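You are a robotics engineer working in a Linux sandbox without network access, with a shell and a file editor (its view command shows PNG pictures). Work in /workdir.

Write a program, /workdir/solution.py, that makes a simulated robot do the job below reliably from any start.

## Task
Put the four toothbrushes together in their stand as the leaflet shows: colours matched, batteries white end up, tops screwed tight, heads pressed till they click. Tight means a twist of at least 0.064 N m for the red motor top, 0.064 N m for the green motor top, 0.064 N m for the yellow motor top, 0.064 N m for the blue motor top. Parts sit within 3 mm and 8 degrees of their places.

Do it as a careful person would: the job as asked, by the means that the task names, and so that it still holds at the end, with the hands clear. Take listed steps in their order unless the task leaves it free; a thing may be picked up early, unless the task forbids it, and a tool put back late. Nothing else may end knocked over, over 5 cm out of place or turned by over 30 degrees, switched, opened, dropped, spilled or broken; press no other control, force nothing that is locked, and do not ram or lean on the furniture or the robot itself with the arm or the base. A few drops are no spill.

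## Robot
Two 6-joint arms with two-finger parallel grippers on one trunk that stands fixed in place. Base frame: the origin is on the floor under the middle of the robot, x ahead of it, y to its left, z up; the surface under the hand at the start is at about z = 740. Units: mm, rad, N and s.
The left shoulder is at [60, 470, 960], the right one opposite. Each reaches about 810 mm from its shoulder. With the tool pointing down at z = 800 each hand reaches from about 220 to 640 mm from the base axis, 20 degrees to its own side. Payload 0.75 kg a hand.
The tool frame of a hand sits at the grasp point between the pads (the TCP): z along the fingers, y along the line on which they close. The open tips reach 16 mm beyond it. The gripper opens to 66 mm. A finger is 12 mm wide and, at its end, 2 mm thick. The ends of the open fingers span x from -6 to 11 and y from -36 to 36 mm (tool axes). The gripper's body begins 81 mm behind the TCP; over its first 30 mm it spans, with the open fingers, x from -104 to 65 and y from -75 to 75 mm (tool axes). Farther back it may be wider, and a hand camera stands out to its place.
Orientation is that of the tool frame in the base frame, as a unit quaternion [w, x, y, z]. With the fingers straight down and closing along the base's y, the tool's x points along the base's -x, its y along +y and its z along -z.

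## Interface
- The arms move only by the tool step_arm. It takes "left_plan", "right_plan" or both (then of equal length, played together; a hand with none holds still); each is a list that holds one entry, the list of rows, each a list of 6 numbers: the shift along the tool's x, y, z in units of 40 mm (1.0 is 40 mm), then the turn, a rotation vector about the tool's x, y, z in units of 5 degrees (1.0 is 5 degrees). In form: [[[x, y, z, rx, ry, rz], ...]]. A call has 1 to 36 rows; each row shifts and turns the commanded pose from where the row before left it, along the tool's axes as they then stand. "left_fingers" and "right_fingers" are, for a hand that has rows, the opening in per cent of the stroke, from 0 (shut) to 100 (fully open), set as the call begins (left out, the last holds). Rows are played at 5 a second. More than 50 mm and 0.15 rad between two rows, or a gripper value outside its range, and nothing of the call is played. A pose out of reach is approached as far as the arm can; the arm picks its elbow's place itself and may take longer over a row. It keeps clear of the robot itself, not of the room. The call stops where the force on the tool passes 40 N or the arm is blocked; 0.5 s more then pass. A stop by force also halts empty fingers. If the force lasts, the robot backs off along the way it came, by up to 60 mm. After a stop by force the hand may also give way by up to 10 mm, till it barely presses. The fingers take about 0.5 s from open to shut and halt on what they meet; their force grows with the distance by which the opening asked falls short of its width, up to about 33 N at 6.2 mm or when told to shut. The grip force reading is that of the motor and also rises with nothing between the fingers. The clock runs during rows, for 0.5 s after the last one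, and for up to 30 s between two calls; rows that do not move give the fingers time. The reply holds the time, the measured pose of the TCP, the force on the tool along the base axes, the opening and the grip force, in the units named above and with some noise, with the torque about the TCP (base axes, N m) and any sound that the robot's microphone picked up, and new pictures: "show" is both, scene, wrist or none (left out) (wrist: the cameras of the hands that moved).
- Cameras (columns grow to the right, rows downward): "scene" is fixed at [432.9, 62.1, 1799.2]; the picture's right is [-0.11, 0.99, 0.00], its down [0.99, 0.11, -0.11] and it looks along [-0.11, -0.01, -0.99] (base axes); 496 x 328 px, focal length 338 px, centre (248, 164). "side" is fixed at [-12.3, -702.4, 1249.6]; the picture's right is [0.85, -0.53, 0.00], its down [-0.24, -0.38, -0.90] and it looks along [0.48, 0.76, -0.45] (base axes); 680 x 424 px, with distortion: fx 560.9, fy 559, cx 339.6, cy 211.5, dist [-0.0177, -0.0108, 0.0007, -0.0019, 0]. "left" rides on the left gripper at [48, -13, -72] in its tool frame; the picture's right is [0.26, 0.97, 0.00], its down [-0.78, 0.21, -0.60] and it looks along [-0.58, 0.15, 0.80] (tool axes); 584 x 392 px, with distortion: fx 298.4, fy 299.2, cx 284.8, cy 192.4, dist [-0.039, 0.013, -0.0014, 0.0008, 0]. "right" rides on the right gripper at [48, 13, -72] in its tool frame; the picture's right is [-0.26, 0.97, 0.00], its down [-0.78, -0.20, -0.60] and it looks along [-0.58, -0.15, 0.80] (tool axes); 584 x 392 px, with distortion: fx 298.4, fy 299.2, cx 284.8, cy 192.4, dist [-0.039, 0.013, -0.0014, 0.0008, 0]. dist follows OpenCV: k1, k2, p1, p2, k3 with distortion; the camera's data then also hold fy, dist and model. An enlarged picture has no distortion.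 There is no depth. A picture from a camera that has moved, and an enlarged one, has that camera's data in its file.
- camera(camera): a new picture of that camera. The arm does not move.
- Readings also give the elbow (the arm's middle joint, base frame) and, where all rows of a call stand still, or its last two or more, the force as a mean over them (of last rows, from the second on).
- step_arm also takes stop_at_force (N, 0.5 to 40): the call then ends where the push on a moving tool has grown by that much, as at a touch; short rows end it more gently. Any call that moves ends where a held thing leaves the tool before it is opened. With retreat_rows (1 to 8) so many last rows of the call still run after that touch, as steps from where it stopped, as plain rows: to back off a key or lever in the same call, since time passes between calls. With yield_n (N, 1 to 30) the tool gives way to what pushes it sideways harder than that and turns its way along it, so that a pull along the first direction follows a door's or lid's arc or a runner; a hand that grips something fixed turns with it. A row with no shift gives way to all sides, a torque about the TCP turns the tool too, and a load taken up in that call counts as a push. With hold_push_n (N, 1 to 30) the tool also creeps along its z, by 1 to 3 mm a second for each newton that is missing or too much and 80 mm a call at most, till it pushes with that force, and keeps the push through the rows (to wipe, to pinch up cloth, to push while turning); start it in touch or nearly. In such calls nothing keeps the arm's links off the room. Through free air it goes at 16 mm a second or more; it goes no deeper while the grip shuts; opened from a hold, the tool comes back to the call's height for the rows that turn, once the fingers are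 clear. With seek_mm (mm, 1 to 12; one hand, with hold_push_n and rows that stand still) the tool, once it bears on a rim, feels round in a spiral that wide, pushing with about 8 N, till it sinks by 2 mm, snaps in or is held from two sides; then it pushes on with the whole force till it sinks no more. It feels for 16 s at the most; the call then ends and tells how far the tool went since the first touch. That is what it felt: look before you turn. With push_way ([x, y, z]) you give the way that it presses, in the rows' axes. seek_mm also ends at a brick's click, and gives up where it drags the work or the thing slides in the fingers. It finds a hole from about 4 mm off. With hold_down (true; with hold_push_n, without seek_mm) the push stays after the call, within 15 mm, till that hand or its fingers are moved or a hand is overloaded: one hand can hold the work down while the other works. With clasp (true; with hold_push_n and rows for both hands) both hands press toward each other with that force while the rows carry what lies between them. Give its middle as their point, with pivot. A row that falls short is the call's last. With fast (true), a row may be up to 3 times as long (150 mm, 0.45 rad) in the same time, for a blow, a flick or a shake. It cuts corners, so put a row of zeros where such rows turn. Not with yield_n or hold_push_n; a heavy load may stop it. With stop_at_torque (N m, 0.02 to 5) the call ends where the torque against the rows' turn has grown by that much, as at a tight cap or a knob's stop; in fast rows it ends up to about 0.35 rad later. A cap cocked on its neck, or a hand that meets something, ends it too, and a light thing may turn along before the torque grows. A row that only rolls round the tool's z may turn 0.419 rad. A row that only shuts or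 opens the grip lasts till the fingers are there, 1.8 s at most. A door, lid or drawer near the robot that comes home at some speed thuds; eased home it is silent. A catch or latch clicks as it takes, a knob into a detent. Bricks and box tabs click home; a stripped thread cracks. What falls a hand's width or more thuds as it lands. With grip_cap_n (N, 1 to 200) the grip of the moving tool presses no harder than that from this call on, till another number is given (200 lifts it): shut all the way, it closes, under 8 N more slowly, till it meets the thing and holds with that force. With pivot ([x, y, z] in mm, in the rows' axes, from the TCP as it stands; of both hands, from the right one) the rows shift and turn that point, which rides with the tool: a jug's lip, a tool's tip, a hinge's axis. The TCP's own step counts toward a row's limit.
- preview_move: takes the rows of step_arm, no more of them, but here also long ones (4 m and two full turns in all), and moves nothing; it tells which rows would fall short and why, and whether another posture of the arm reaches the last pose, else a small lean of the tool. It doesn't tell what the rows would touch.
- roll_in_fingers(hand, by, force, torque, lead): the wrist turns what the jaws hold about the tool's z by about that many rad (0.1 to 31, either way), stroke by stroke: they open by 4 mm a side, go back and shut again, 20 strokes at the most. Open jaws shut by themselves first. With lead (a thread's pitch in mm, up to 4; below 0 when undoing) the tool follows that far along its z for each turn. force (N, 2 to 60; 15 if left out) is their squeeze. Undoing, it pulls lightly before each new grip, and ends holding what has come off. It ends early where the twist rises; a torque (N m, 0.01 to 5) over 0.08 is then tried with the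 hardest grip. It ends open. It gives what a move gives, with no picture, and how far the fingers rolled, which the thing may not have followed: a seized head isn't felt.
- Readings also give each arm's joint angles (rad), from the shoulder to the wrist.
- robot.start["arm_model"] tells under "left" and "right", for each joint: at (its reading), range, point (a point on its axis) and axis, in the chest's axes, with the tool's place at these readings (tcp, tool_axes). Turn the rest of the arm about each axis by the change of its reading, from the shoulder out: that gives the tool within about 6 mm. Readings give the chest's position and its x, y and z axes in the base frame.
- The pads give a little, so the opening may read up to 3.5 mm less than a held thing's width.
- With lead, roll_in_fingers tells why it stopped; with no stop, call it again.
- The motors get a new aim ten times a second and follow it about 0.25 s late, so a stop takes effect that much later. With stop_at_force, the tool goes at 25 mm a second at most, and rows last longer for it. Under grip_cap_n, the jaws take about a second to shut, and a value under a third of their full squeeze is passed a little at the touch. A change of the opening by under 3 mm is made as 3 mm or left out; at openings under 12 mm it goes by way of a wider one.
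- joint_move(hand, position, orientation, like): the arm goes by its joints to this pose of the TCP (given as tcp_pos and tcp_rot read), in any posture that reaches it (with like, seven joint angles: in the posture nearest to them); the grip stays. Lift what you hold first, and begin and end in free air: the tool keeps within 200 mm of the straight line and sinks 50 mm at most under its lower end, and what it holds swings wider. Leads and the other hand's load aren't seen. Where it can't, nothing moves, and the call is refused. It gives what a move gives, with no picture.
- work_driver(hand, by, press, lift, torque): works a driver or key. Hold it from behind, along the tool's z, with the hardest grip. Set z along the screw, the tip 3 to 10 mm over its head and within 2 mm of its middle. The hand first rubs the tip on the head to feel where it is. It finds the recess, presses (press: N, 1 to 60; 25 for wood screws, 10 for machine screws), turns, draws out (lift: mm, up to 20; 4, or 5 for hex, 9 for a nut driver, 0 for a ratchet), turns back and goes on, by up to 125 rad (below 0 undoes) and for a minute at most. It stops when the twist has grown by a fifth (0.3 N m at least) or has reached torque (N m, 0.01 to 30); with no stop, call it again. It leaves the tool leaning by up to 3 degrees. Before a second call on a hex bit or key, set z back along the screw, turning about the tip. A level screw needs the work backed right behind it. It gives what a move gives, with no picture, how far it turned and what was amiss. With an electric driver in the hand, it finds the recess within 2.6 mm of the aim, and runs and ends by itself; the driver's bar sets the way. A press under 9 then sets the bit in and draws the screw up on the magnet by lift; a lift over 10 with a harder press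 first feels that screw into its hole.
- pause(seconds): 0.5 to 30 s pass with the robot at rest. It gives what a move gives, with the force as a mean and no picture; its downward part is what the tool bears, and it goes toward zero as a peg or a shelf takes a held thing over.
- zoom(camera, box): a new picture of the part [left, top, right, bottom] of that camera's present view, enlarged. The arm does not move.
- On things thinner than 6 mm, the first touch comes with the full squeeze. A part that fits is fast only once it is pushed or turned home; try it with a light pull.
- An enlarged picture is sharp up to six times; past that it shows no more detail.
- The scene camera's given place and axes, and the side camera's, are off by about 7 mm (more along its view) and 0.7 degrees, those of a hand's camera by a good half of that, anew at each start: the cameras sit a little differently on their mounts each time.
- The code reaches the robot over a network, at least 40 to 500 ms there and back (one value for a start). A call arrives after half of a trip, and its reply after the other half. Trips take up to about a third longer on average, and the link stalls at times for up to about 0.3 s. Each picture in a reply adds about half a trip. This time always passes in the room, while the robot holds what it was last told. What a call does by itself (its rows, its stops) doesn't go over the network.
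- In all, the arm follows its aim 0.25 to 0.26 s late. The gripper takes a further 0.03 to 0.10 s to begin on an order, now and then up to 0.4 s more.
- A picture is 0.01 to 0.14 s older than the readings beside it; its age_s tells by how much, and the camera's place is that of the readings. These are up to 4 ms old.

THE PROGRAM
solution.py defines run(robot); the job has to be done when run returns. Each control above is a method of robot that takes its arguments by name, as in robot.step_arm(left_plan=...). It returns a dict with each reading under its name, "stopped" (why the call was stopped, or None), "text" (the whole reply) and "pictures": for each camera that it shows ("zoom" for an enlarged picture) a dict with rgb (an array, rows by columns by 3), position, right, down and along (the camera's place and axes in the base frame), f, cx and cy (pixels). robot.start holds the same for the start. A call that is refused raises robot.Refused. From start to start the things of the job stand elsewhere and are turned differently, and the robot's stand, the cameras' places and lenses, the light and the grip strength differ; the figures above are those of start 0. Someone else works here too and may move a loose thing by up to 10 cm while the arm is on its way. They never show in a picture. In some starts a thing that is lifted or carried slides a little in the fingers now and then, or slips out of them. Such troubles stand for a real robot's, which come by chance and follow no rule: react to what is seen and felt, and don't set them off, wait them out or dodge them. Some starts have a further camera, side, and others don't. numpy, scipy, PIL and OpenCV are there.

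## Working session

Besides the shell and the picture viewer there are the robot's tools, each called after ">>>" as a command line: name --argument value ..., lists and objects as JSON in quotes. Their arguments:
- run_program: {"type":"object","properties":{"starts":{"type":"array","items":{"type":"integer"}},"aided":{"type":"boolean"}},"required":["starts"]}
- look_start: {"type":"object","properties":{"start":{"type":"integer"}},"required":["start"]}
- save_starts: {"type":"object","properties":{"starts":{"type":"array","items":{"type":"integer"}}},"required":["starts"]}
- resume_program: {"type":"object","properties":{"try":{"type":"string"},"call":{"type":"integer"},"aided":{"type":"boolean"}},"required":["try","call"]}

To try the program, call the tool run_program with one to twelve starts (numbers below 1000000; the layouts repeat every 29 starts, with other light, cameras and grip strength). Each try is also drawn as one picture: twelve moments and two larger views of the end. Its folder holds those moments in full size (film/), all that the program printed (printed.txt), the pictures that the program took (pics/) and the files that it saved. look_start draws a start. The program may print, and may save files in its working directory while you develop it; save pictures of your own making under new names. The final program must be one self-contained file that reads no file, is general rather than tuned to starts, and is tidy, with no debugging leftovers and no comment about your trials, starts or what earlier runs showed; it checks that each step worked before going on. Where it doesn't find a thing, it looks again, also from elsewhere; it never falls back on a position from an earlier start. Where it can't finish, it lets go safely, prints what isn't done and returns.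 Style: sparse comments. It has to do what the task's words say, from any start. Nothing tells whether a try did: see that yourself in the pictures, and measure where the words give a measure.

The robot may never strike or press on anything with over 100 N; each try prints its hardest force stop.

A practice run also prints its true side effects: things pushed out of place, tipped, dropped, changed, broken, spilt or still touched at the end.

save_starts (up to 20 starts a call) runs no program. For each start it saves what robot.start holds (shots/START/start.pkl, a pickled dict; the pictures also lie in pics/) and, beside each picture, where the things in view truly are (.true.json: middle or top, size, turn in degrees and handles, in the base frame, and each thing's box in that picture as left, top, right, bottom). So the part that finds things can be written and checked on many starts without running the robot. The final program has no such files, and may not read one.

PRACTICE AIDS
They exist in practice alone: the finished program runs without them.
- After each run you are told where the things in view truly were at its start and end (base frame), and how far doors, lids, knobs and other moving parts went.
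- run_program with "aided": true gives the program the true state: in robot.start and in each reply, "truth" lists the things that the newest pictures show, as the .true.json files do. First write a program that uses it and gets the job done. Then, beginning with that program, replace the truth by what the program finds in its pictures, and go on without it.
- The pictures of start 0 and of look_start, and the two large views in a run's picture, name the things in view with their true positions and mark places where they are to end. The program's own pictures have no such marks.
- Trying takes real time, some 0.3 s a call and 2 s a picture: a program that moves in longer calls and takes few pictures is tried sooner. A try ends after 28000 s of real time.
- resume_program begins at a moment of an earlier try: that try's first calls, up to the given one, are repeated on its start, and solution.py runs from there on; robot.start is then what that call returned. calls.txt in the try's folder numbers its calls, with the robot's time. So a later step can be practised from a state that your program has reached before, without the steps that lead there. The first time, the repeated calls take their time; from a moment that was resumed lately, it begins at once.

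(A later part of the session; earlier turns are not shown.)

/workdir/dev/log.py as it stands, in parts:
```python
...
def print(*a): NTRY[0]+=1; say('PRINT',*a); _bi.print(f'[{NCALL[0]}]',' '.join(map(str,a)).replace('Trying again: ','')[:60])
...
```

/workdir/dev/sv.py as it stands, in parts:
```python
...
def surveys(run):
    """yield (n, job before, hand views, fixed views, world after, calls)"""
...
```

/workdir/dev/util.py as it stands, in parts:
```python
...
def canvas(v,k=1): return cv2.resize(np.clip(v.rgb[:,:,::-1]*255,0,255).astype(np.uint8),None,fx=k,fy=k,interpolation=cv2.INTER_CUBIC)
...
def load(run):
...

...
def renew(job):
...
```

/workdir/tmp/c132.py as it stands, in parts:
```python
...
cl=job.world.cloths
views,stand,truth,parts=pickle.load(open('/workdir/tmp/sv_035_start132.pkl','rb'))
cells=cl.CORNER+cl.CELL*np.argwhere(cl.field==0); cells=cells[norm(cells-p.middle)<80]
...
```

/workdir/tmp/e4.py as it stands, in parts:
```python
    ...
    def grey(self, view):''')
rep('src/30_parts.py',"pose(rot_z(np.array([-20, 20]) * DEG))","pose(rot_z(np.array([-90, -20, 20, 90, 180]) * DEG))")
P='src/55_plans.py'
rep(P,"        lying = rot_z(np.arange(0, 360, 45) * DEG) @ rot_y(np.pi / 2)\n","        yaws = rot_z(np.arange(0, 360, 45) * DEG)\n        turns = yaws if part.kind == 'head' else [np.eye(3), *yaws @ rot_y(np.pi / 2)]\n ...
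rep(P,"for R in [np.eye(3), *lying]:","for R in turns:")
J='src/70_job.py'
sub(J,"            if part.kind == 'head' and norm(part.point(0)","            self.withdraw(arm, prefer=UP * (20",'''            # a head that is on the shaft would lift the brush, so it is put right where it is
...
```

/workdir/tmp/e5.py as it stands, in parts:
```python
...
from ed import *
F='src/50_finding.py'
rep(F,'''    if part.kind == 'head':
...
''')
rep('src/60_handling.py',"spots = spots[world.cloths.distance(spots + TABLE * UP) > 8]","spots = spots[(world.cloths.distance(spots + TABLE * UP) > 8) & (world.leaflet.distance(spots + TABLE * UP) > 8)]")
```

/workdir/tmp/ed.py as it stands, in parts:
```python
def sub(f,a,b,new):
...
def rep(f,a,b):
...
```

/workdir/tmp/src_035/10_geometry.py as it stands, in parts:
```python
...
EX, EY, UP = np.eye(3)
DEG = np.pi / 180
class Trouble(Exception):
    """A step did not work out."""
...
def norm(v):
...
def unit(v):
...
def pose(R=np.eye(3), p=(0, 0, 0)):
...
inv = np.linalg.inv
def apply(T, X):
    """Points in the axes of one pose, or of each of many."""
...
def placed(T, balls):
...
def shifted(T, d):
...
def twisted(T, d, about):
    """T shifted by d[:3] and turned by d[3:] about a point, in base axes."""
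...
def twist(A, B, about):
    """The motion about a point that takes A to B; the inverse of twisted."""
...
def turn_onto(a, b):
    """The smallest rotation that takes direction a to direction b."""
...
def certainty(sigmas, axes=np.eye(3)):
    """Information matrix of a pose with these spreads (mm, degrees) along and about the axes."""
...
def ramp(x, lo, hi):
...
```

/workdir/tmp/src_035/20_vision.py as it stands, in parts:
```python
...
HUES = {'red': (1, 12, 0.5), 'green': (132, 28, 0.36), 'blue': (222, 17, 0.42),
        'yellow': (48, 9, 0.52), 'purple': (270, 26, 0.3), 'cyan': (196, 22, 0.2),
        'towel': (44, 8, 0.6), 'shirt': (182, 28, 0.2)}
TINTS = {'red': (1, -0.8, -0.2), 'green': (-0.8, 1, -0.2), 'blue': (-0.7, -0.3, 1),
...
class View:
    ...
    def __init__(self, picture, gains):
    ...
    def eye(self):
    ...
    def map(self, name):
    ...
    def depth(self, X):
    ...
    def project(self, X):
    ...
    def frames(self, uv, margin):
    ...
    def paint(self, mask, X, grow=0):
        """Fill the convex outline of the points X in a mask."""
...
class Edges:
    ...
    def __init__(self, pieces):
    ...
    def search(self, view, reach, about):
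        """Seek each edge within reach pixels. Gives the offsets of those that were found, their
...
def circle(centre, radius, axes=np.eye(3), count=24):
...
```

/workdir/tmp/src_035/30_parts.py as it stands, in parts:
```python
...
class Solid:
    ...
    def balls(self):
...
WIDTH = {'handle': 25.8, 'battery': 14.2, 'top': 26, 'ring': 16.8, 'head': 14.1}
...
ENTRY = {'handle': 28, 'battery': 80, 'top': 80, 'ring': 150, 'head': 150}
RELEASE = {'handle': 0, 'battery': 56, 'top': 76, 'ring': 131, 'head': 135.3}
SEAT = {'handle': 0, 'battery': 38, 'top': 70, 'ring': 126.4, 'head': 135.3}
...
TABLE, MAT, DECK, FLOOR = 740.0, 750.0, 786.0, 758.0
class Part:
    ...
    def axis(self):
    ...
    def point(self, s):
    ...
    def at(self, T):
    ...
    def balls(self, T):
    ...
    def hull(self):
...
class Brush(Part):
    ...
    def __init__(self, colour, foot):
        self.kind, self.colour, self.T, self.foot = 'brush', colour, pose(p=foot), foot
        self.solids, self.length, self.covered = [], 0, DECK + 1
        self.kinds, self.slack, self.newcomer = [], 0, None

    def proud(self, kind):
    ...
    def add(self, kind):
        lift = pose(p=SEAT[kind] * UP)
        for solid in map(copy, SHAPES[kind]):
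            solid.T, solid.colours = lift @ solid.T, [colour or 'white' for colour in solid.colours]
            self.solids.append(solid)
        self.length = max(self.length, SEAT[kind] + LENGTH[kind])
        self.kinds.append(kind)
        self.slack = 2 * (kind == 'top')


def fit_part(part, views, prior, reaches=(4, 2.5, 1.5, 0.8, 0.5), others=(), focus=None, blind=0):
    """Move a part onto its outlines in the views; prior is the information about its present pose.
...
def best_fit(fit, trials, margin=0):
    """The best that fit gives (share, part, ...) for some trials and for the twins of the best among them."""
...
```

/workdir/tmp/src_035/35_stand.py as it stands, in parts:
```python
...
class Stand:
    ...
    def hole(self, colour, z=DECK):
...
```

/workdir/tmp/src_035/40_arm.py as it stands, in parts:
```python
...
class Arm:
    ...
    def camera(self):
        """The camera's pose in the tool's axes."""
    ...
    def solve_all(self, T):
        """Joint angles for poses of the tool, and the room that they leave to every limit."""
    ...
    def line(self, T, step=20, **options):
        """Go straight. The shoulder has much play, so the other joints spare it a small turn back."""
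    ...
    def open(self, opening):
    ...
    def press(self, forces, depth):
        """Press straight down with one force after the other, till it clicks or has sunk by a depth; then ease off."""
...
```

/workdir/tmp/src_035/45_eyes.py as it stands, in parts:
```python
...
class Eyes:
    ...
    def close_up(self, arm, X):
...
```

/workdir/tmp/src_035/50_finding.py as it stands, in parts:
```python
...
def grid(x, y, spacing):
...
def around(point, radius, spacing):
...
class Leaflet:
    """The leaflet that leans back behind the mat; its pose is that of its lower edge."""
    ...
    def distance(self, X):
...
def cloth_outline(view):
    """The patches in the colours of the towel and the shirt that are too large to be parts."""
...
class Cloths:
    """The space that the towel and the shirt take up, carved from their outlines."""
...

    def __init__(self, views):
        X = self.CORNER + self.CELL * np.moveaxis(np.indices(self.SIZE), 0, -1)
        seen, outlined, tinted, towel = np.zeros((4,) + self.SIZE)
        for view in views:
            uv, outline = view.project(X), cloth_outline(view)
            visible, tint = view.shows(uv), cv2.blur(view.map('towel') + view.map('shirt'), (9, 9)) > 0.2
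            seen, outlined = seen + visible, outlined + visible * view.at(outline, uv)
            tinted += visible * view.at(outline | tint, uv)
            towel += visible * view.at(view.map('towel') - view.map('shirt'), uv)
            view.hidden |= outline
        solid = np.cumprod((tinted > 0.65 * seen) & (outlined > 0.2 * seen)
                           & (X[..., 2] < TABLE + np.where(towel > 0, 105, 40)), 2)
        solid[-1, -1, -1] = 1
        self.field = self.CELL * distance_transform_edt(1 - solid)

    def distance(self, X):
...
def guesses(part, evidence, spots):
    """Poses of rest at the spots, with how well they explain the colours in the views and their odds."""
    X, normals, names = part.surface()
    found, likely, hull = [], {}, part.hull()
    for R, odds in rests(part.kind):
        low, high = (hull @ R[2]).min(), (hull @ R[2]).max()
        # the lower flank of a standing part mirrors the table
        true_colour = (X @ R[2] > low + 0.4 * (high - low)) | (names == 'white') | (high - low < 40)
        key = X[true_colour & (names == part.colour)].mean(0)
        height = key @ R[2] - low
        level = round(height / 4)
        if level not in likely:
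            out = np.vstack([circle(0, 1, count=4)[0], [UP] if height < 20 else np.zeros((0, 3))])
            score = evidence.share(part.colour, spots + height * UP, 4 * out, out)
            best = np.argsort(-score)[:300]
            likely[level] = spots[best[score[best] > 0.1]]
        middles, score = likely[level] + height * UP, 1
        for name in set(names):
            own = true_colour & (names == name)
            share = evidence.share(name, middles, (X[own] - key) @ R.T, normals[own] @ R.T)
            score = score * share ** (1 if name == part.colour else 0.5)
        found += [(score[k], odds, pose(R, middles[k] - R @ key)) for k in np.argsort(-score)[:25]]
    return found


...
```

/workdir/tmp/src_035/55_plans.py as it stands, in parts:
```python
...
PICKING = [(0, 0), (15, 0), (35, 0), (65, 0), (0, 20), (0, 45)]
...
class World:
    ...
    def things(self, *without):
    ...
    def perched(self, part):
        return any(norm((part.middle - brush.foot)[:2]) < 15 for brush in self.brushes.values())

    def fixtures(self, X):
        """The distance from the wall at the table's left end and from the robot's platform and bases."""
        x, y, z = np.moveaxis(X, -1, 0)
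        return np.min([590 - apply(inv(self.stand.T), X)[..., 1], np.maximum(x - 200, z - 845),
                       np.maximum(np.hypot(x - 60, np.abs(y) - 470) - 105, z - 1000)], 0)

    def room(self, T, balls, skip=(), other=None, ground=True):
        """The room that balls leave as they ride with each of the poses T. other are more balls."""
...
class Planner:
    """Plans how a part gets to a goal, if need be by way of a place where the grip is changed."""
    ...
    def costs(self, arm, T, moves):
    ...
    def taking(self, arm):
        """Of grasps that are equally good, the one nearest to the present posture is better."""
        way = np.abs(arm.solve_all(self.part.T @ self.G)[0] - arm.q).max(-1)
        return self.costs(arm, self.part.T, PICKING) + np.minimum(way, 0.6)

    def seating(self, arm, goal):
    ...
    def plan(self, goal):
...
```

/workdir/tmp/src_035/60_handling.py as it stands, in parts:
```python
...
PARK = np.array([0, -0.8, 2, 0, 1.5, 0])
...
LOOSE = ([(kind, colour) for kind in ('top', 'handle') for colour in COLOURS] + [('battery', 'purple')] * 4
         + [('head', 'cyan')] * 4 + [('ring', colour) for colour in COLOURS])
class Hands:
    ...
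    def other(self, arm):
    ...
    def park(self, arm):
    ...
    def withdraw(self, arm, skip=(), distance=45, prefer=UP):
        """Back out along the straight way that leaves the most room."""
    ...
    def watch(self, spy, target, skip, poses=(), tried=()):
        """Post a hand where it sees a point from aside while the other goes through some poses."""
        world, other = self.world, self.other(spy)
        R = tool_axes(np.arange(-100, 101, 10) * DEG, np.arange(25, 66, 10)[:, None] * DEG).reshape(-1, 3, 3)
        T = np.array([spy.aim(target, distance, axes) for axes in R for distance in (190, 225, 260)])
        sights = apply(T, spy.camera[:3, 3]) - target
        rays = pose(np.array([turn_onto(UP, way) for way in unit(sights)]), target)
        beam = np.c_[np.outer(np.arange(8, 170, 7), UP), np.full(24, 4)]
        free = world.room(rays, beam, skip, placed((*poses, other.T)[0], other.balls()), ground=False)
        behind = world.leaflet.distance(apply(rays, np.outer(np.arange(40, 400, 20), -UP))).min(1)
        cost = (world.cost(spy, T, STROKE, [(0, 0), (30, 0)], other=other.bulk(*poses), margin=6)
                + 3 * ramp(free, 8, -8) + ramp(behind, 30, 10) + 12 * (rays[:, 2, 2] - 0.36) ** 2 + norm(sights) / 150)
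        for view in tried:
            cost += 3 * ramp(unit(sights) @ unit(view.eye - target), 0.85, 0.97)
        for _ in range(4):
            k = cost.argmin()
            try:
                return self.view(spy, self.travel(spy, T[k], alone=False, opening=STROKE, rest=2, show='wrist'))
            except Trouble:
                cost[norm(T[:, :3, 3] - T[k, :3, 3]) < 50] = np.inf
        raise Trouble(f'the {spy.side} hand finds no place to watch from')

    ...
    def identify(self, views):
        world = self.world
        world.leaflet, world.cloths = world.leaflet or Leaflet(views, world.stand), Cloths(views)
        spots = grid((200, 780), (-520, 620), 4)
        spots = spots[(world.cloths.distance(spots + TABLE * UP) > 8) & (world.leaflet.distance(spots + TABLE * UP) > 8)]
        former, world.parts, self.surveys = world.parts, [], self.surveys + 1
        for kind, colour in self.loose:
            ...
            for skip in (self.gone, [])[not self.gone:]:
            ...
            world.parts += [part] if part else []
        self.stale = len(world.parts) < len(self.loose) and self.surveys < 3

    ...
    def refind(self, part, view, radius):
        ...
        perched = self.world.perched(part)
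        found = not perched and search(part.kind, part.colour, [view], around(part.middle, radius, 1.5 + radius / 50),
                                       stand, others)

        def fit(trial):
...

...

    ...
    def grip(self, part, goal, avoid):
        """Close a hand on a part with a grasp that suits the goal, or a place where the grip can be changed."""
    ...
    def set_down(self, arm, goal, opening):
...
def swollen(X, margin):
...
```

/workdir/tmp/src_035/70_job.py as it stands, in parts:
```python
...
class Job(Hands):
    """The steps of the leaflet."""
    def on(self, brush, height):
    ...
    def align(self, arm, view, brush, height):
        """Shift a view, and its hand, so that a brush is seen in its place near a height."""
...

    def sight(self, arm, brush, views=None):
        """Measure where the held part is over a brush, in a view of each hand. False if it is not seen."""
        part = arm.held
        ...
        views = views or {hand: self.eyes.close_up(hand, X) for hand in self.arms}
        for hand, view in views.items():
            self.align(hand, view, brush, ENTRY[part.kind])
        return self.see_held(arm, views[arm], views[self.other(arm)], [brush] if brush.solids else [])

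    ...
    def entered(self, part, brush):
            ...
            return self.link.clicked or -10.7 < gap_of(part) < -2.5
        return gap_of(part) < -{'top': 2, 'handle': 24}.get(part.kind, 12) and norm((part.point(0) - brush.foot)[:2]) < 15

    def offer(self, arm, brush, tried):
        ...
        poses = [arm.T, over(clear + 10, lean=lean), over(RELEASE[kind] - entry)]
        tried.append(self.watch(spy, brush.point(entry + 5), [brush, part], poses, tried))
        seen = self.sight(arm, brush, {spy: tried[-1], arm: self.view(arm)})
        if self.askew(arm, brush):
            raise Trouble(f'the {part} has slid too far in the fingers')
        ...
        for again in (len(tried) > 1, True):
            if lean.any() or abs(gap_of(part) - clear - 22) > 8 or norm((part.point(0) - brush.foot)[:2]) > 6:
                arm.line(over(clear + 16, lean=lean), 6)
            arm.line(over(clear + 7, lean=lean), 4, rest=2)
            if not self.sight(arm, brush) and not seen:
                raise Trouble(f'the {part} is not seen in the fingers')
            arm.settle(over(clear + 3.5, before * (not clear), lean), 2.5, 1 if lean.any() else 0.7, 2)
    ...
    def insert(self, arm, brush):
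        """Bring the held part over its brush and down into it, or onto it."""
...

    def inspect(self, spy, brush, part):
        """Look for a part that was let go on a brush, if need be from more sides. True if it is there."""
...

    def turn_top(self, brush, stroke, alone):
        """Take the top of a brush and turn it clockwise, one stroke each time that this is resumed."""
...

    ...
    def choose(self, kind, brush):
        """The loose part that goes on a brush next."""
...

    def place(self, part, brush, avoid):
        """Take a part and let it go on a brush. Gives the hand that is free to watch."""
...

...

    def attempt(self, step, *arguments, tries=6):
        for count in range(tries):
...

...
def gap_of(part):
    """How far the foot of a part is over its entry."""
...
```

```bash
cd /workdir && cat > tmp/off.py <<'E'
import re,glob,numpy as np
R={}
for f in sorted(glob.glob('runs/035_start*/log.txt')):
    kind=None;last=None
    for l in open(f):
        m=re.search(r'=== MOUNT (\w+)',l)
        if m: kind=m[1];last=None
        m=re.search(r'bear .* foot \[([^\]]*)\]',l)
        if m: last=np.array(m[1].split(),float)
        if ' inspect ' in l and last is not None: R.setdefault(kind,[]).append(np.hypot(*last[:2])); last=None
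for k,v in R.items(): print(k,len(v),np.sort(v).round(1)[[len(v)//2,-6,-5,-4,-3,-2,-1]])
E
python3 tmp/off.py; grep -n "MOUNT top green" runs/035_start128/log.txt | head -2; awk '/MOUNT top green/{c++} c==1' runs/035_start128/log.txt | grep -v "view\|settle\|plan" | sed -n 1,40p | cut -c1-190
```

```text
handle 48 [1.7 2.7 2.8 2.9 3.1 4.1 4.3]
battery 48 [2.6 4.1 4.5 4.9 5.8 6.3 6.6]
top 42 [1.9 3.3 3.3 3.5 3.6 5.3 6.1]
ring 36 [2.2 3.1 3.3 4.  4.2 4.5 6.5]
head 32 [1.4 1.9 1.9 1.9 2.  2.8 3.8]
524:[607 1459s] === MOUNT top green brush
574:[654 1571s] === MOUNT top green brush
[607 1459s] === MOUNT top green brush
[610 1473s]  measure green top True moved [-0.5 -3.5 -1.5] tilt 89 nudge [0.  0.  0.3] [0.76, 0.33, 0.5, 0.76, 0.67, 0.74, 0.68, 0.75] TRUE [609.0, 294.0, 753.0] t91 y166.0
[612 1483s]  measure green top True moved [2.9 1.6 0.4] tilt 89 nudge [0.  0.  3.2] [0.95, 0.96, 0.95, 0.96, 0.96, 0.64, 0.96, 0.17] TRUE [609.0, 294.0, 753.0] t91 y166.0
[618 1492s]  closed 24.80 25.20
[619 1493s]  insert
[620 1501s]   offer
[620 1501s]    draw way [-0.7 -0.7  0. ] lean 7.00
[621 1506s]    watch right from [   9. -161.   94.]
[622 1506s]    align right [ 0.  -0.5 -0.8] [0.61]
[622 1506s]    align left [0. 0. 0.] [0.5]
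[622 1506s]    held True foot [-2.8  0.6 -1.4] turn [ 1.1  1.  -0. ] [0.91] [0.91, 0.88] TRUE [434.0, 41.0, 904.0] t3 y173.0
[622 1506s]    draw way [-0.7 -0.7  0. ] lean 7.00
[626 1509s]    align left [0. 0. 0.] [0.3]
[626 1509s]    align right [ 1.  -0.  -0.1] [0.74]
[626 1509s]    held True foot [ 0.2  1.1 -0.5] turn [-0.1 -0.   0. ] [0.85] [0.87, 0.79] TRUE [439.0, 44.0, 894.0] t8 y173.0
[635 1518s]    align left [0. 0. 0.] [0.46]
[635 1518s]    align right [ 0.2 -0.2 -0.4] [0.68]
[635 1518s]    held True foot [ 0.   0.2 -0.2] turn [-0.1  0.   0. ] [0.83] [0.87, 0.77] TRUE [438.0, 43.0, 893.0] t8 y173.0
[640 1529s]    bear 2.50  moved [-4.1 -7.4  0. ] foot [ 0.9 -2.5 78.9] F [-0.8, -0.4, 7.7] Tq [0.02, 0.11, 0.02]
[641 1546s]     > ['the left tool went since the first touch: [-3.6, -3.8, -3.3]']
[641 1546s]    bear 4 3 moved [-3.5 -3.6 -3.4] foot [-2.3 -4.8 75.5] F [4.2, -0.1, 8.8] Tq [0.43, -0.03, -0.07]
[643 1546s]    align left [-0.   3.1  0.2] [0.65]
[643 1546s]    align right [ 2.2  0.  -0.2] [0.84]
[643 1546s]    held True foot [ 2.2 -0.6 -2.5] turn [ 1.9 -1.  -0.2] [0.92] [0.87, 0.93] TRUE [431.0, 32.0, 875.0] t4 y175.0
[646 1549s]   align right [0. 0. 0.] [0.27]
[648 1557s]   watch left from [-184.  -21.   73.]
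[649 1557s]   align left [0. 0. 0.] [0.3]
[650 1562s]   watch left from [-53. 158. 151.]
[651 1562s]   align left [0. 0. 0.] [0.22]
[653 1571s]   watch right from [ -22. -160.   96.]
[654 1571s]   align right [0. 0. 0.] [0.21]
[654 1571s]  inspect green top False [0. 0. 0.] [ 0.   0.  -0.3] [0.07, 0.06, 0.06, 0.05] TRUE [426.0, 31.0, 875.0] t6 y175.0
[654 1571s]  !! mount the green top is not in its place
[654 1571s] PRINT Trying again: the green top is not in its place.
[654 1571s] let_go
```

```bash
cd /workdir && cat > tmp/e1.py <<'E'
import sys; sys.path.insert(0,'/workdir/tmp')
from ed import *
J='src/70_job.py'
rep(J,'''    def sight(self, arm, brush, views=None):
        """Measure where the held part is over a brush, in a view of each hand. False if it is not seen."""''',
'''    def sight(self, arm, brush, views=None, touched=False):
        """Measure where the held part is over a brush, in a view of each hand. False if it is not seen.
        A brush that is touched may lean, and is no landmark then."""''')
rep(J,'''        for hand, view in views.items():
            self.align(hand, view, brush, ENTRY[part.kind])
''','''        arm.doubt = arm.doubt + touched * np.eye(3)
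        for hand, view in () if touched else views.items():
            self.align(hand, view, brush, ENTRY[part.kind])
''')
rep(J,'''                    self.sight(arm, brush)
                if self.entered''','''                    self.sight(arm, brush, touched=True)
                if self.entered''')
rep(J,'''        tried.append(self.watch(spy, brush.point(entry + 5), [brush, part], poses, tried))
        seen = self.sight(arm, brush, {spy: tried[-1], arm: self.view(arm)})
''','''        view = self.watch(spy, brush.point(entry + 5), [brush, part], poses, tried)
        tried.append(view.eye)
        seen = self.sight(arm, brush, {spy: view, arm: self.view(arm)})
''')
rep(J,"return gap_of(part) < -{'top': 2, 'handle': 24}.get(part.kind, 12) and norm((part.point(0) - brush.foot)[:2]) < 15",
      "return gap_of(part) < -{'top': 2, 'handle': 24}.get(part.kind, 12) and brush.under(part.point(0))")
rep(J,"or norm((part.point(0) - brush.foot)[:2]) > 6:","or not brush.under(part.point(0), 6):")
sub(J,"    def inspect(self","    def turn_top(",'''    def glimpse(self, spy, brush):
        """Seek the part that was let go on a brush in a close view. Gives how far it is off its seat, or None."""
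        seat = self.on(brush, SEAT[brush.newcomer.kind])
        part, others = brush.newcomer.at(seat), self.world.things(brush)
        part.covered = FLOOR + {'handle': 29, 'battery': 81, 'ring': SEAT['ring'] + 2}.get(part.kind, 0)
        close = self.eyes.close_up(spy, swollen(np.vstack([part.hull(), part.point(-20)]), 12))
        self.align(spy, close, brush, SEAT[part.kind])
        upright = shifted(seat, np.outer([0, 5, 10, 16], UP))
        leaning = [twisted(upright[1], np.r_[0 * way, way], brush.foot) for way in circle(0, 5 * DEG, count=8)[0]]
        for poses, shift, lean in ((upright, 0.8, 0.5), (leaning, 3, 2))[:1 + (part.length > 60)]:
            prior = certainty([shift, shift, 3, lean, lean, 15])
            share, best = best_fit(lambda trial: (fit_part(trial, [close], prior, others=others), trial),
                                   map(part.at, poses), 0.03)
            if share > 0.48:
                brush.newcomer.T = best.T
                return np.abs(twist(seat, best.T, seat[:3, 3]))

    def sits(self, kind, offsets):
        if not offsets:
            return kind == 'head' and self.link.clicked
        off = np.median(offsets, 0)
        high = {'top': 8.5, 'head': 3 if self.link.clicked else 1.6}.get(kind, 3)
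        return norm(off[:2]) < 4 and off[2] < high and (kind != 'head' or off[5] < 5.5 * DEG)

    def inspect(self, spy, brush):
        """Look at the part that was let go on a brush, if need be from more sides. True if it sits right."""
        part, world = brush.newcomer, self.world
        world.parts = [other for other in world.parts if not brush.under(other.middle)]
        for _ in range(4):
            if brush.eyes or np.abs(spy.q - PARK).max() < 0.3:
                spy = self.other(spy) if len(brush.eyes) % 2 else spy
                self.park(self.other(spy))
                self.watch(spy, brush.point(max(SEAT[part.kind] + 15, ENTRY[part.kind] + 5)), [brush], tried=brush.eyes)
            brush.eyes.append(apply(spy.T, spy.camera[:3, 3]))
            off = self.glimpse(spy, brush)
            brush.offsets += [] if off is None else [off]
            if len(brush.offsets) > 1 or brush.offsets and self.sits(part.kind, brush.offsets):
                break
        if self.sits(part.kind, brush.offsets):
            self.loose.remove((part.kind, part.colour))
            brush.add(part.kind)
            return True
        world.parts += [part] * bool(brush.offsets)
        self.stale = self.stale or not brush.offsets
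        return False

''')
sub(J,"    def place(self","    def attempt(",'''    def straighten(self, arm, goal):
        """Bring a held part that is on its brush, and the brush with it, upright over the hole."""
        part = arm.held
        axes = goal[:3, :3] if part.kind == 'head' else turn_onto(part.axis, UP) @ part.T[:3, :3]
        arm.line(pose(axes, np.r_[goal[:2, 3], part.point(0)[2]]) @ inv(arm.hold), 3, rest=1, free=False)

    def place(self, part, brush, avoid):
        """Take a part and let it go on a brush. Gives the hand that is free to watch."""
        goal = self.on(brush, RELEASE[part.kind])
        for _ in range(4):
            move = self.grip(part, goal, avoid)
            arm, brush.newcomer = move.arm, None
            # a top or a head that is on already would lift the brush, so it is put right where it is
            stuck = part.kind in ('top', 'head') and gap_of(part) < -2 and brush.under(part.middle, 20) and part.axis[2] > 0.98
            if stuck:
                self.link.clicked = self.link.clicked and part.point(0)[2] < goal[2, 3] + 2.5
                break
            self.withdraw(arm, prefer=UP * (20 if abs(part.axis[2]) > 0.95 else 1))
            if move.final:
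                self.insert(arm, brush)
                break
            self.set_down(arm, move.goal, move.opening)
            avoid.pop()
        else:
            raise Trouble(f'no grip on the {part} suits its place')
        if stuck or part.kind != 'handle' and not brush.under(part.point(0), 3):
            self.straighten(arm, goal)
        self.world.parts.remove(part)
        brush.receive(part)
        arm.held = None
        if part.kind == 'head':
            arm.press(range(8, 37, 4), part.point(0)[2] - goal[2, 3] + 5)
        arm.open(move.opening)
        self.withdraw(arm, distance=55)
        return self.other(arm)

    def mount(self, kind, brush, avoid):
        """Put the next part on a brush, and see that it sits right."""
        if any(arm.held for arm in self.arms):
            raise Trouble('a hand is not free')
        if brush.newcomer and self.inspect(self.arms[0], brush):
            return
        if not self.inspect(self.place(self.choose(kind, brush), brush, avoid), brush):
            raise Trouble(f'the {brush.newcomer} is not in its place')

''')
P='src/30_parts.py'
rep(P,'''        self.kinds, self.slack, self.newcomer = [], 0, None
''','''        self.kinds, self.slack = [], 0
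        self.receive(None)

    def under(self, point, radius=15):
        return norm((point - self.foot)[:2]) < radius

    def receive(self, part):
        """A part has been let go here; from where it was looked at, and how far off it seemed."""
        self.newcomer, self.eyes, self.offsets = part, [], []
''')
rep(P,'''        self.slack = 2 * (kind == 'top')
''','''        self.slack, self.newcomer = 2 * (kind == 'top'), None
''')
rep('src/55_plans.py',"return any(norm((part.middle - brush.foot)[:2]) < 15 for brush in self.brushes.values())","return any(brush.under(part.middle, 18) for brush in self.brushes.values())")
H='src/60_handling.py'
rep(H,'''        free = world.room(rays, beam, skip, placed((*poses, other.T)[0], other.balls()), ground=False)
''','''        free = np.min([world.room(shifted(rays, -lower * UP), beam, skip, placed((*poses, other.T)[0], other.balls()), False)
                       for lower in (0, 28)], 0)
''')
rep(H,'''        for view in tried:
            cost += 3 * ramp(unit(sights) @ unit(view.eye - target), 0.85, 0.97)''','''        for eye in tried:
            cost += 3 * ramp(unit(sights) @ unit(eye - target), 0.85, 0.97)''')
E
python3 tmp/e1.py && sed -n 71,100p src/10_geometry.py; cat dev/svt.py; cat dev/sv.py; cat tmp/c132.py; ls tmp/sv_*.pkl
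```

```text
def pose(R=np.eye(3), p=(0, 0, 0)):
    T = np.zeros(np.broadcast_shapes(R.shape[:-2], np.shape(p)[:-1]) + (4, 4))
    T[..., :3, :3], T[..., :3, 3], T[..., 3, 3] = R, p, 1
    return T


inv = np.linalg.inv


def apply(T, X):
    """Points in the axes of one pose, or of each of many."""
    X = np.asarray(X)
    return X @ np.swapaxes(T[..., :3, :3], -1, -2) + (T[..., None, :3, 3] if X.ndim > 1 else T[..., :3, 3])


def placed(T, balls):
    return np.c_[apply(T, balls[:, :3]), balls[:, 3]]


def shifted(T, d):
    return pose(T[..., :3, :3], T[..., :3, 3] + d)


def twisted(T, d, about):
    """T shifted by d[:3] and turned by d[3:] about a point, in base axes."""
    R = exp_rot(d[3:])
    return pose(R @ T[:3, :3], about + d[:3] + R @ (T[:3, 3] - about))


def twist(A, B, about):
import sys; sys.path.insert(0,'/workdir/dev')
from sv import *
KN={'brush handle':'handle','motor top':'top','name ring':'ring','battery':'battery','brush head':'head'}
import inspect as I
src=I.getsource(sol.search).replace("    return best[0]","    if best[0]: best[0].q=best[1]\n    return best[0]"); exec(src,sol.__dict__)
for a in sys.argv[1:]:
    S,*ks=a.split(':'); run=glob.glob(f'/workdir/runs/03*_start{S}')[-1]
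    for k,(n,job,hands,fixed,w,calls) in enumerate(surveys(run)):
        if ks and str(k) not in ks: continue
        t0=time.time(); job.world.brushes=w.brushes; renew(job); job.world.parts=[]
        job.loose=[x for x in LOOSE if x[1] not in w.brushes or x[0] not in w.brushes[x[1]].kinds]
        for kind,c in(('battery','purple'),('head','cyan')):
            for b in w.brushes.values():
                if kind in b.kinds: job.loose.remove((kind,c))
        job.identify(hands+fixed); st=w.stand; out=[]
        truth=[t for m in range(n-21,n+1) if m in calls for t in calls[m]['r'].get('truth') or []]
        for p in job.world.parts:
            c=[t for t in truth if KN.get(t['name'].split(' ',1)[1])==p.kind and (p.kind in('battery','head') or t['name'].startswith(p.colour))]
            t=min(c,key=lambda t:norm(t['centre']-p.middle)) if c else None; tl=angle(p.axis,UP)/DEG; L=apply(inv(st.T),p.middle)
            onpin=p.kind=='head' and abs(L[0]-88)<3 and abs(abs(abs(L[1])-205)-30)<3 and tl<3
            good=onpin or t and norm(t['centre']-p.middle)<26 and (abs(tl-t['tilt'])<15 or p.kind=='ring' and abs(180-tl-t['tilt'])<25)
            if os.environ.get('ALL') or (t or p.kind!='top') and not good or p.q<.3: out.append(f"{'' if good else '?'}{p}{L[:2].round().astype(int)}t{tl:.0f}q{p.q:.2f}"+(f"(T{t['tilt']})" if t and not good and norm(t['centre']-p.middle)<30 else ''))
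        cl=job.world.cloths; X=cl.CORNER+cl.CELL*np.argwhere(cl.field[:-1,:-1,0]==0).__array__()@np.eye(2,3)
        print(S,k,n,f'{len(job.world.parts)}/{len(job.loose)}',f'{time.time()-t0:.0f}s','cloth',[(X[:,1]*s>0).sum() for s in(1,-1)],*out,flush=True)
import sys,time; sys.path.insert(0,'/workdir/dev')
from util import *
import re
class FL:
    def call(self,c,**k):
        p=self.q.pop(0); return dict(pictures={'zoom':p,'scene':p,'side':p})
def surveys(run):
    """yield (n, job before, hand views, fixed views, world after, calls)"""
    L=load(run); txt=open(run+'/log.txt').read(); calls={x['n']:x for x in L if x['kind']=='call'}
    begins=[int(n) for n in re.findall(r'\[(\d+) \d+s\] +survey',txt)]
    snaps=sorted(int(f.split('_')[-1][:-4]) for f in glob.glob(run+'/state_*.pkl'))
    ends=[x for x in L if x['kind']=='world']
    for e in ends:
        b=max(n for n in begins if n<e['n'])
        s=max([s for s in snaps if s<=b] or [snaps[0]])
        job=Job.__new__(Job); job.__dict__.update(pickle.load(open(f'{run}/state_{s}.pkl','rb')))
        fl=FL(); job.link=job.eyes.link=fl
        for a in job.arms: a.link=fl; a.held=None
        hands=[]
        for y in L:
            if y['kind']=='view' and b<y['n']<=e['n']:
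                fl.readings=calls[y['n']]['r']; a=job.arms[y['side']=='right']; a.fix=y['fix']; a.nudge=np.zeros(3)
                job.eyes.gains[a.side]=y['gains']; v=job.eyes.plain_view(a,loadpic(run+'/'+y['file'])); v.T=y['T']; v.doubt=(.5 if y['located'] else 4)*np.eye(3); v.file=y['file']; hands.append(v)
        fl.q=[loadpic(run+'/pics/'+calls[n]['file']) for n in range(b+1,e['n']+1) if calls[n]['name'] in('camera','zoom')]
        try: fixed=job.scene_views()
        except IndexError: fixed=[]
        yield e['n'],job,hands,fixed,e['world'],calls
def crop(v,X,size=110,pad=1.5):
    uv=v.project(X); c=(uv.min(0)+uv.max(0))/2; h=max(np.ptp(uv,axis=0).max()*pad/2,12)
    M=np.array([[size/2/h,0,size/2-c[0]*size/2/h],[0,size/2/h,size/2-c[1]*size/2/h]])
    return cv2.warpAffine(canvas(v),M,(size,size),flags=cv2.INTER_CUBIC)
import sys; sys.path.insert(0,'/workdir/dev')
from sv import *
run='/workdir/runs/035_start132'; L=load(run)
job=Job.__new__(Job); job.__dict__.update(pickle.load(open(f'{run}/state_363.pkl','rb'))); renew(job)
x=[x for x in L if x['kind']=='fit' and x['n']==366][0]; p=x['parts'][0]
cl=job.world.cloths
views,stand,truth,parts=pickle.load(open('/workdir/tmp/sv_035_start132.pkl','rb'))
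cells=cl.CORNER+cl.CELL*np.argwhere(cl.field==0); cells=cells[norm(cells-p.middle)<80]
y=[y for y in L if y['kind']=='view' and y['n']==365][0]
v0=View(loadpic(run+'/'+y['file']),y['gains']); v0.T=y['T']
G=p.T@grasp(30,10,0,-60*DEG)
print('dist along axis',[(s,cl.distance(p.point(s)).round()) for s in (0,10,20,30,40)])
ims=[]
for v in [v0]+views:
    v.rgb=np.float32(v.rgb)
    if v.frames(v.project(p.middle),10) and v.depth(p.middle)>0:
        uv=v.project(swollen(p.hull(),30)); c=(uv.min(0)+uv.max(0))/2; h=np.ptp(uv,axis=0).max()/2; size=320
        M=np.array([[size/2/h,0,size/2-c[0]*size/2/h],[0,size/2/h,size/2-c[1]*size/2/h]]); im=cv2.warpAffine(canvas(v),M,(size,size),flags=cv2.INTER_CUBIC)
        for X,col in((cells[cells[:,2]<745],(255,0,0)),(cells[(cells[:,2]>745)&(cells[:,2]<765)],(255,255,0))):
            for u in v.project(X)@M[:,:2].T+M[:,2]: cv2.circle(im,tuple(u.round().astype(int)),1,col,-1)
        ims.append(im)
ims=ims[:8]+[0*ims[0]]*(8-len(ims[:8]))
cv2.imwrite('/workdir/tmp/m.png',np.vstack([np.hstack(ims[:4]),np.hstack(ims[4:])]))
tmp/sv_032_start0.pkl
tmp/sv_032_start10.pkl
tmp/sv_032_start112.pkl
tmp/sv_032_start30.pkl
tmp/sv_032_start36.pkl
tmp/sv_032_start4.pkl
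tmp/sv_032_start42.pkl
tmp/sv_032_start60.pkl
tmp/sv_032_start66.pkl
tmp/sv_032_start74.pkl
tmp/sv_032_start90.pkl
tmp/sv_032_start96.pkl
tmp/sv_033_start116.pkl
tmp/sv_033_start117.pkl
tmp/sv_033_start118.pkl
tmp/sv_033_start119.pkl
tmp/sv_033_start120.pkl
tmp/sv_033_start121.pkl
tmp/sv_033_start122.pkl
tmp/sv_033_start123.pkl
tmp/sv_033_start124.pkl
tmp/sv_033_start125.pkl
tmp/sv_033_start126.pkl
tmp/sv_033_start127.pkl
tmp/sv_034_start29.pkl
tmp/sv_035_start128.pkl
tmp/sv_035_start129.pkl
tmp/sv_035_start130.pkl
tmp/sv_035_start131.pkl
tmp/sv_035_start132.pkl
tmp/sv_035_start133.pkl
tmp/sv_035_start134.pkl
tmp/sv_035_start135.pkl
tmp/sv_035_start136.pkl
tmp/sv_035_start137.pkl
tmp/sv_035_start138.pkl
tmp/sv_035_start139.pkl
```

```bash
cd /workdir && export OMP_NUM_THREADS=1 OPENBLAS_NUM_THREADS=1; grep -n "def glimpse\|def sits\|def inspect\|def straighten\|def receive\|def under" src/*; python3 build.py && python3 dev/names.py dev/sol.py | tail -5; python3 - <<'E'
import sys; sys.path.insert(0,'/workdir/dev')
from util import *
v,s,t,p=pickle.load(open('/workdir/tmp/sv_035_start139.pkl','rb'))
print(len(v),type(t),len(t),[str(x) for x in p][:3]); print(t[0] if isinstance(t,list) else list(t.items())[0])
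E
```

```text
src/30_parts.py:180:    def under(self, point, radius=15):
src/30_parts.py:183:    def receive(self, part):
src/70_job.py:109:    def glimpse(self, spy, brush):
src/70_job.py:126:    def sits(self, kind, offsets):
src/70_job.py:133:    def inspect(self, spy, brush):
src/70_job.py:236:    def straighten(self, arm, goal):
unused globals ['angle']
unknown attrs ['BACK', 'CELL', 'CORNER', 'HALF', 'HIGH', 'Refused', 'SIZE', '_replace', 'arm', 'final', 'give', 'goal', 'poses', 'start', 'sweep']
long lines 8 lines 2251
17 <class 'dict'> 4 ['blue top', 'yellow top', 'green top']
('red name ring', {'name': 'red name ring', 'centre': [360.0, -13.0, 754.0], 'size': [17.0, 17.0, 9.0], 'yaw': -78.0, 'tilt': 0, 'foot_top_z': [750.0, 759.0]})
```

```bash
cd /workdir && export OMP_NUM_THREADS=1 OPENBLAS_NUM_THREADS=1; python3 tmp/c132.py; ./lv 035_start132 363 375 "view\|settle" | cut -c1-200 | head -20; cat src/38_hand.py
```

```text
dist along axis [(0, np.float64(11.0)), (10, np.float64(18.0)), (20, np.float64(33.0)), (30, np.float64(41.0)), (40, np.float64(49.0))]
[363 757s] plan red top left cost 5.78 take -70 give -70 open 36.00 tip s 26.58 
[363 757s] === MOUNT top red brush
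[363 757s]  plan red top left cost 5.78 take -70 give -70 open 36.00 tip s 26.58 
[366 769s]  measure red top True moved [-3.1 -5.   4.4] tilt 81 nudge [ 0.   0.  -0.4] [0.8, 0.32, 0.09, 0.8, 0.4, 0.8, 0.8, 0.65] TRUE [558.0, 347.0, 758.0] t82 y158.0
[366 769s]  plan red top left cost 4.68 take -60 give -60 open 36.00 tip s 25.00 
[374 780s]  closed 24.40 33.20
[375 782s]  insert


# ---------------------------------------------------------------- the hand's shape

# rows of z, half width, thickness, and how far the inner face stands back
FINGER = np.array([(16.5, 6.2, 2.2, 0), (-32, 22, 21, 8), (-48, 28, 24, 9), (-74, 23, 24, 12)])


def finger_corners(opening, side):
    return np.array([[1 + way * x, side * (opening / 2 + y), z] for z, half, thick, back in FINGER
                     for x, y in ((half - 0.85 * back, back), (half - 0.3 * back, thick)) for way in (-1, 1)])


def finger_balls():
    balls, z = [], 15.3
    while z > -70:
        half, thick = (np.interp(-z, -FINGER[:, 0], FINGER[:, k]) for k in (1, 2))
        r = 0.55 * thick
        balls += [(1 + x, 0.57 * thick, z, r) for x in np.linspace(-1, 1, 3) * (half - 0.85 * r)]
        z -= 1.2 * r + 1.5
    return np.array(balls)


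FINGER_BALLS = finger_balls()
BODY_BALLS = np.array([(x, y, -85, 17) for x in (-13, 13) for y in np.linspace(-61, 61, 9)]
                      + [(x, y, z, 19) for x, z in ((-93, -109), (-71, -120)) for y in (-9, 9)]
                      + [(-40, 0, -120, 16)] + [(0, 0, z, 31) for z in range(-110, -201, -18)])


def hand_balls(opening, sign):
    """The hand as balls in the tool's axes: rows of x, y, z and radius."""
    finger = FINGER_BALLS + [0, opening / 2, 0, 0]
    camera = [(52, 14 * sign, -82, 13), (34, 12 * sign, -88, 8)]
    return np.vstack([finger, finger * [1, -1, 1, 1], camera, BODY_BALLS])
```

View /workdir/tmp/m.png

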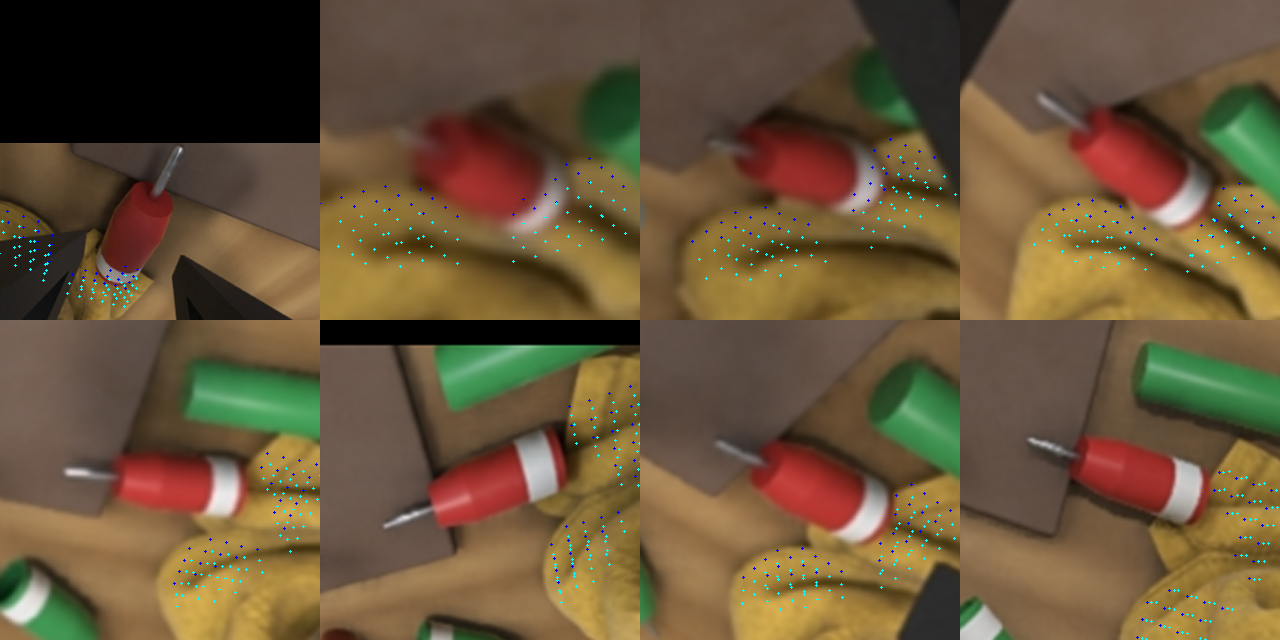

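```bash
cd /workdir && export OMP_NUM_THREADS=1 OPENBLAS_NUM_THREADS=1; cat > tmp/e2.py <<'E'
import sys; sys.path.insert(0,'/workdir/tmp')
from ed import *
F='src/50_finding.py'; H='src/60_handling.py'; P='src/55_plans.py'
rep('src/20_vision.py',"'yellow': (48, 9, 0.52)","'yellow': (51.5, 12.5, 0.45)")
rep('src/20_vision.py',"'towel': (44, 8, 0.6)","'towel': (45, 8, 0.53)")
sub(F,'    def __init__(self, views):\n        X = self.CORNER','        solid[-1, -1, -1]','''    def __init__(self, views, outlines, parts=()):
        X = self.CORNER + self.CELL * np.moveaxis(np.indices(self.SIZE), 0, -1)
        seen, outlined, tinted, towel = np.zeros((4,) + self.SIZE)
        for view, outline in zip(views, outlines):
            uv, unknown = view.project(X), view.hidden & ~outline
            for part in parts:
                part.paint(view, unknown, 1)
            visible = view.frames(uv, 3) & (view.at(unknown, uv) == 0)
            tint = cv2.blur(view.map('towel') + view.map('shirt'), (9, 9)) > 0.2
            seen, outlined = seen + visible, outlined + visible * view.at(outline, uv)
            tinted += visible * view.at(outline | tint, uv)
            towel += visible * view.at(view.map('towel') - view.map('shirt'), uv)
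        solid = (tinted > 0.65 * seen) & (outlined > 0.2 * seen) & (X[..., 2] < TABLE + np.where(towel > 0, 105, 40))
        # only a low corner can stick out with nothing under it
        solid[..., 2:] = np.cumprod(solid[..., 2:], 2)
''')
rep(F,'''    found, likely, hull = [], {}, part.hull()
''','''    found, likely, hull = [], {}, part.hull()

    def lone(middles):
        """A ring is a small spot of its colour, and no piece of a larger patch."""
        return 1 - evidence.share(part.colour, middles, circle(0, 19, count=8)[0]) if part.kind == 'ring' else 1

''')
rep(F,'''            best = np.argsort(-score)[:300]
''','''            best = np.argsort(-score)[:3000]
            best = best[np.argsort(-score[best] * lone(spots[best] + height * UP))[:300]]
''')
rep(F,'''        middles, score = likely[level] + height * UP, 1
''','''        middles = likely[level] + height * UP
        score = lone(middles)
''')
rep(H,'''        world.leaflet, world.cloths = world.leaflet or Leaflet(views, world.stand), Cloths(views)
        spots = grid((200, 780), (-520, 620), 4)
        spots = spots[(world.cloths.distance(spots + TABLE * UP) > 8) & (world.leaflet.distance(spots + TABLE * UP) > 8)]
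''','''        world.leaflet = world.leaflet or Leaflet(views, world.stand)
        outlines = [cloth_outline(view) for view in views]
        for view, outline in zip(views, outlines):
            view.hidden |= outline
        world.cloths = Cloths(views, outlines)
        spots = world.bare(grid((200, 780), (-520, 620), 4))
''')
rep(H,'''        self.stale = len(world.parts) < len''','''        world.cloths = Cloths(views, outlines, world.parts)
        self.stale = len(world.parts) < len''')
rep(H,'''        found = not perched and search(part.kind, part.colour, [view], around(part.middle, radius, 1.5 + radius / 50),
                                       stand, others)
''','''        spots = around(part.middle, radius, 1.5 + radius / 50)
        found = not perched and search(part.kind, part.colour, [view], self.world.bare(spots) if radius > 50 else spots,
                                       stand, others)
''')
rep(P,'''    def fixtures(self, X):''','''    def bare(self, spots):
        """The spots of the table that neither a cloth nor the leaflet covers."""
        X = spots + TABLE * UP
        return spots[(self.cloths.distance(X) > 8) & (self.leaflet.distance(X) > 8)]

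    def fixtures(self, X):''')
rep(P,'''        """Of grasps that are equally good, the one nearest to the present posture is better."""
        way = np.abs(arm.solve_all(self.part.T @ self.G)[0] - arm.q).max(-1)
        return self.costs(arm, self.part.T, PICKING) + np.minimum(way, 0.6)
''','''        """A grasp is better near the present posture, and where it cannot pinch a cloth."""
        T, side = self.part.T @ self.G, WIDTH[self.part.kind] / 2 + 3
        tips = apply(T, [(x, y, 16) for x in (-6, 6) for y in (-side, side)])
        pinch = ramp(self.world.cloths.distance(tips), 28, 0) * (1 + ramp(tips[..., 2], TABLE + 14, TABLE + 3))
        way = np.abs(arm.solve_all(T)[0] - arm.q).max(-1)
        return self.costs(arm, self.part.T, PICKING) + 1.5 * pinch.sum(-1) + np.minimum(way, 0.6)
''')
E
python3 tmp/e2.py && python3 build.py && cat > tmp/c132b.py <<'E'
import sys; sys.path.insert(0,'/workdir/dev')
from sv import *
gd=lambda G: round(np.arctan2(-G[2,0],-G[2,2])/DEG)
run='/workdir/runs/035_start132'
n,job,hands,fixed,w,calls=next(surveys(run)); job.world.brushes=w.brushes; renew(job); job.world.parts=[]; job.loose=list(LOOSE)
views=hands+fixed; job.identify(views); cl=job.world.cloths
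p=[q for q in job.world.parts if q.kind=='top' and q.colour=='red'][0]
print('dist along axis',[(s,float(cl.distance(p.point(s)).round())) for s in (0,10,20,30,40)])
j2=Job.__new__(Job); j2.__dict__.update(pickle.load(open(f'{run}/state_363.pkl','rb'))); renew(j2); j2.world.cloths=cl
L=load(run); x=[x for x in L if x['kind']=='fit' and x['n']==366][0]; q=[q for q in j2.world.parts if q.kind=='top' and q.colour=='red'][0]; q.T=x['parts'][0].T
m=Planner(j2.world,j2.arms,q).plan(j2.on(j2.world.brushes['red'],RELEASE['top'])); print(m.arm.side,m.cost,gd(m.take),apply(m.take,16*UP),m.opening,m.final)
tips=apply(q.T@m.take,[(x,y,16) for x in(-6,6) for y in(-16,16)]); print(tips,cl.distance(tips))
cells=cl.CORNER+cl.CELL*np.argwhere(cl.field==0); cells=cells[norm(cells-p.middle)<80]
ims=[]
for v in views:
    if v.frames(v.project(p.middle),10) and v.depth(p.middle)>0:
        uv=v.project(swollen(p.hull(),30)); c=(uv.min(0)+uv.max(0))/2; h=np.ptp(uv,axis=0).max()/2; size=260
        M=np.array([[size/2/h,0,size/2-c[0]*size/2/h],[0,size/2/h,size/2-c[1]*size/2/h]]); im=cv2.warpAffine(canvas(v),M,(size,size),flags=cv2.INTER_CUBIC)
        for X,col,r in((cells[cells[:,2]<745],(255,0,0),1),(cells[(cells[:,2]>745)&(cells[:,2]<765)],(255,255,0),1),(tips,(255,0,255),3)):
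            for u in v.project(X)@M[:,:2].T+M[:,2]: cv2.circle(im,tuple(u.round().astype(int)),r,col,-1)
        ims.append(im)
cv2.imwrite('/workdir/tmp/m.png',np.hstack(ims[3:7]))
E
python3 tmp/c132b.py
```

```text
dist along axis [(0, 0.0), (10, 16.0), (20, 20.0), (30, 24.0), (40, 24.0)]
left 6.78527514077167 -60 [ 5.97  1.05 33.5 ] 34.0 True
[[558.95 350.92 756.31]
 [527.29 349.73 751.81]
 [559.97 339.73 752.08]
 [528.31 338.54 747.58]] [17.89 32.98 24.   43.08]
```

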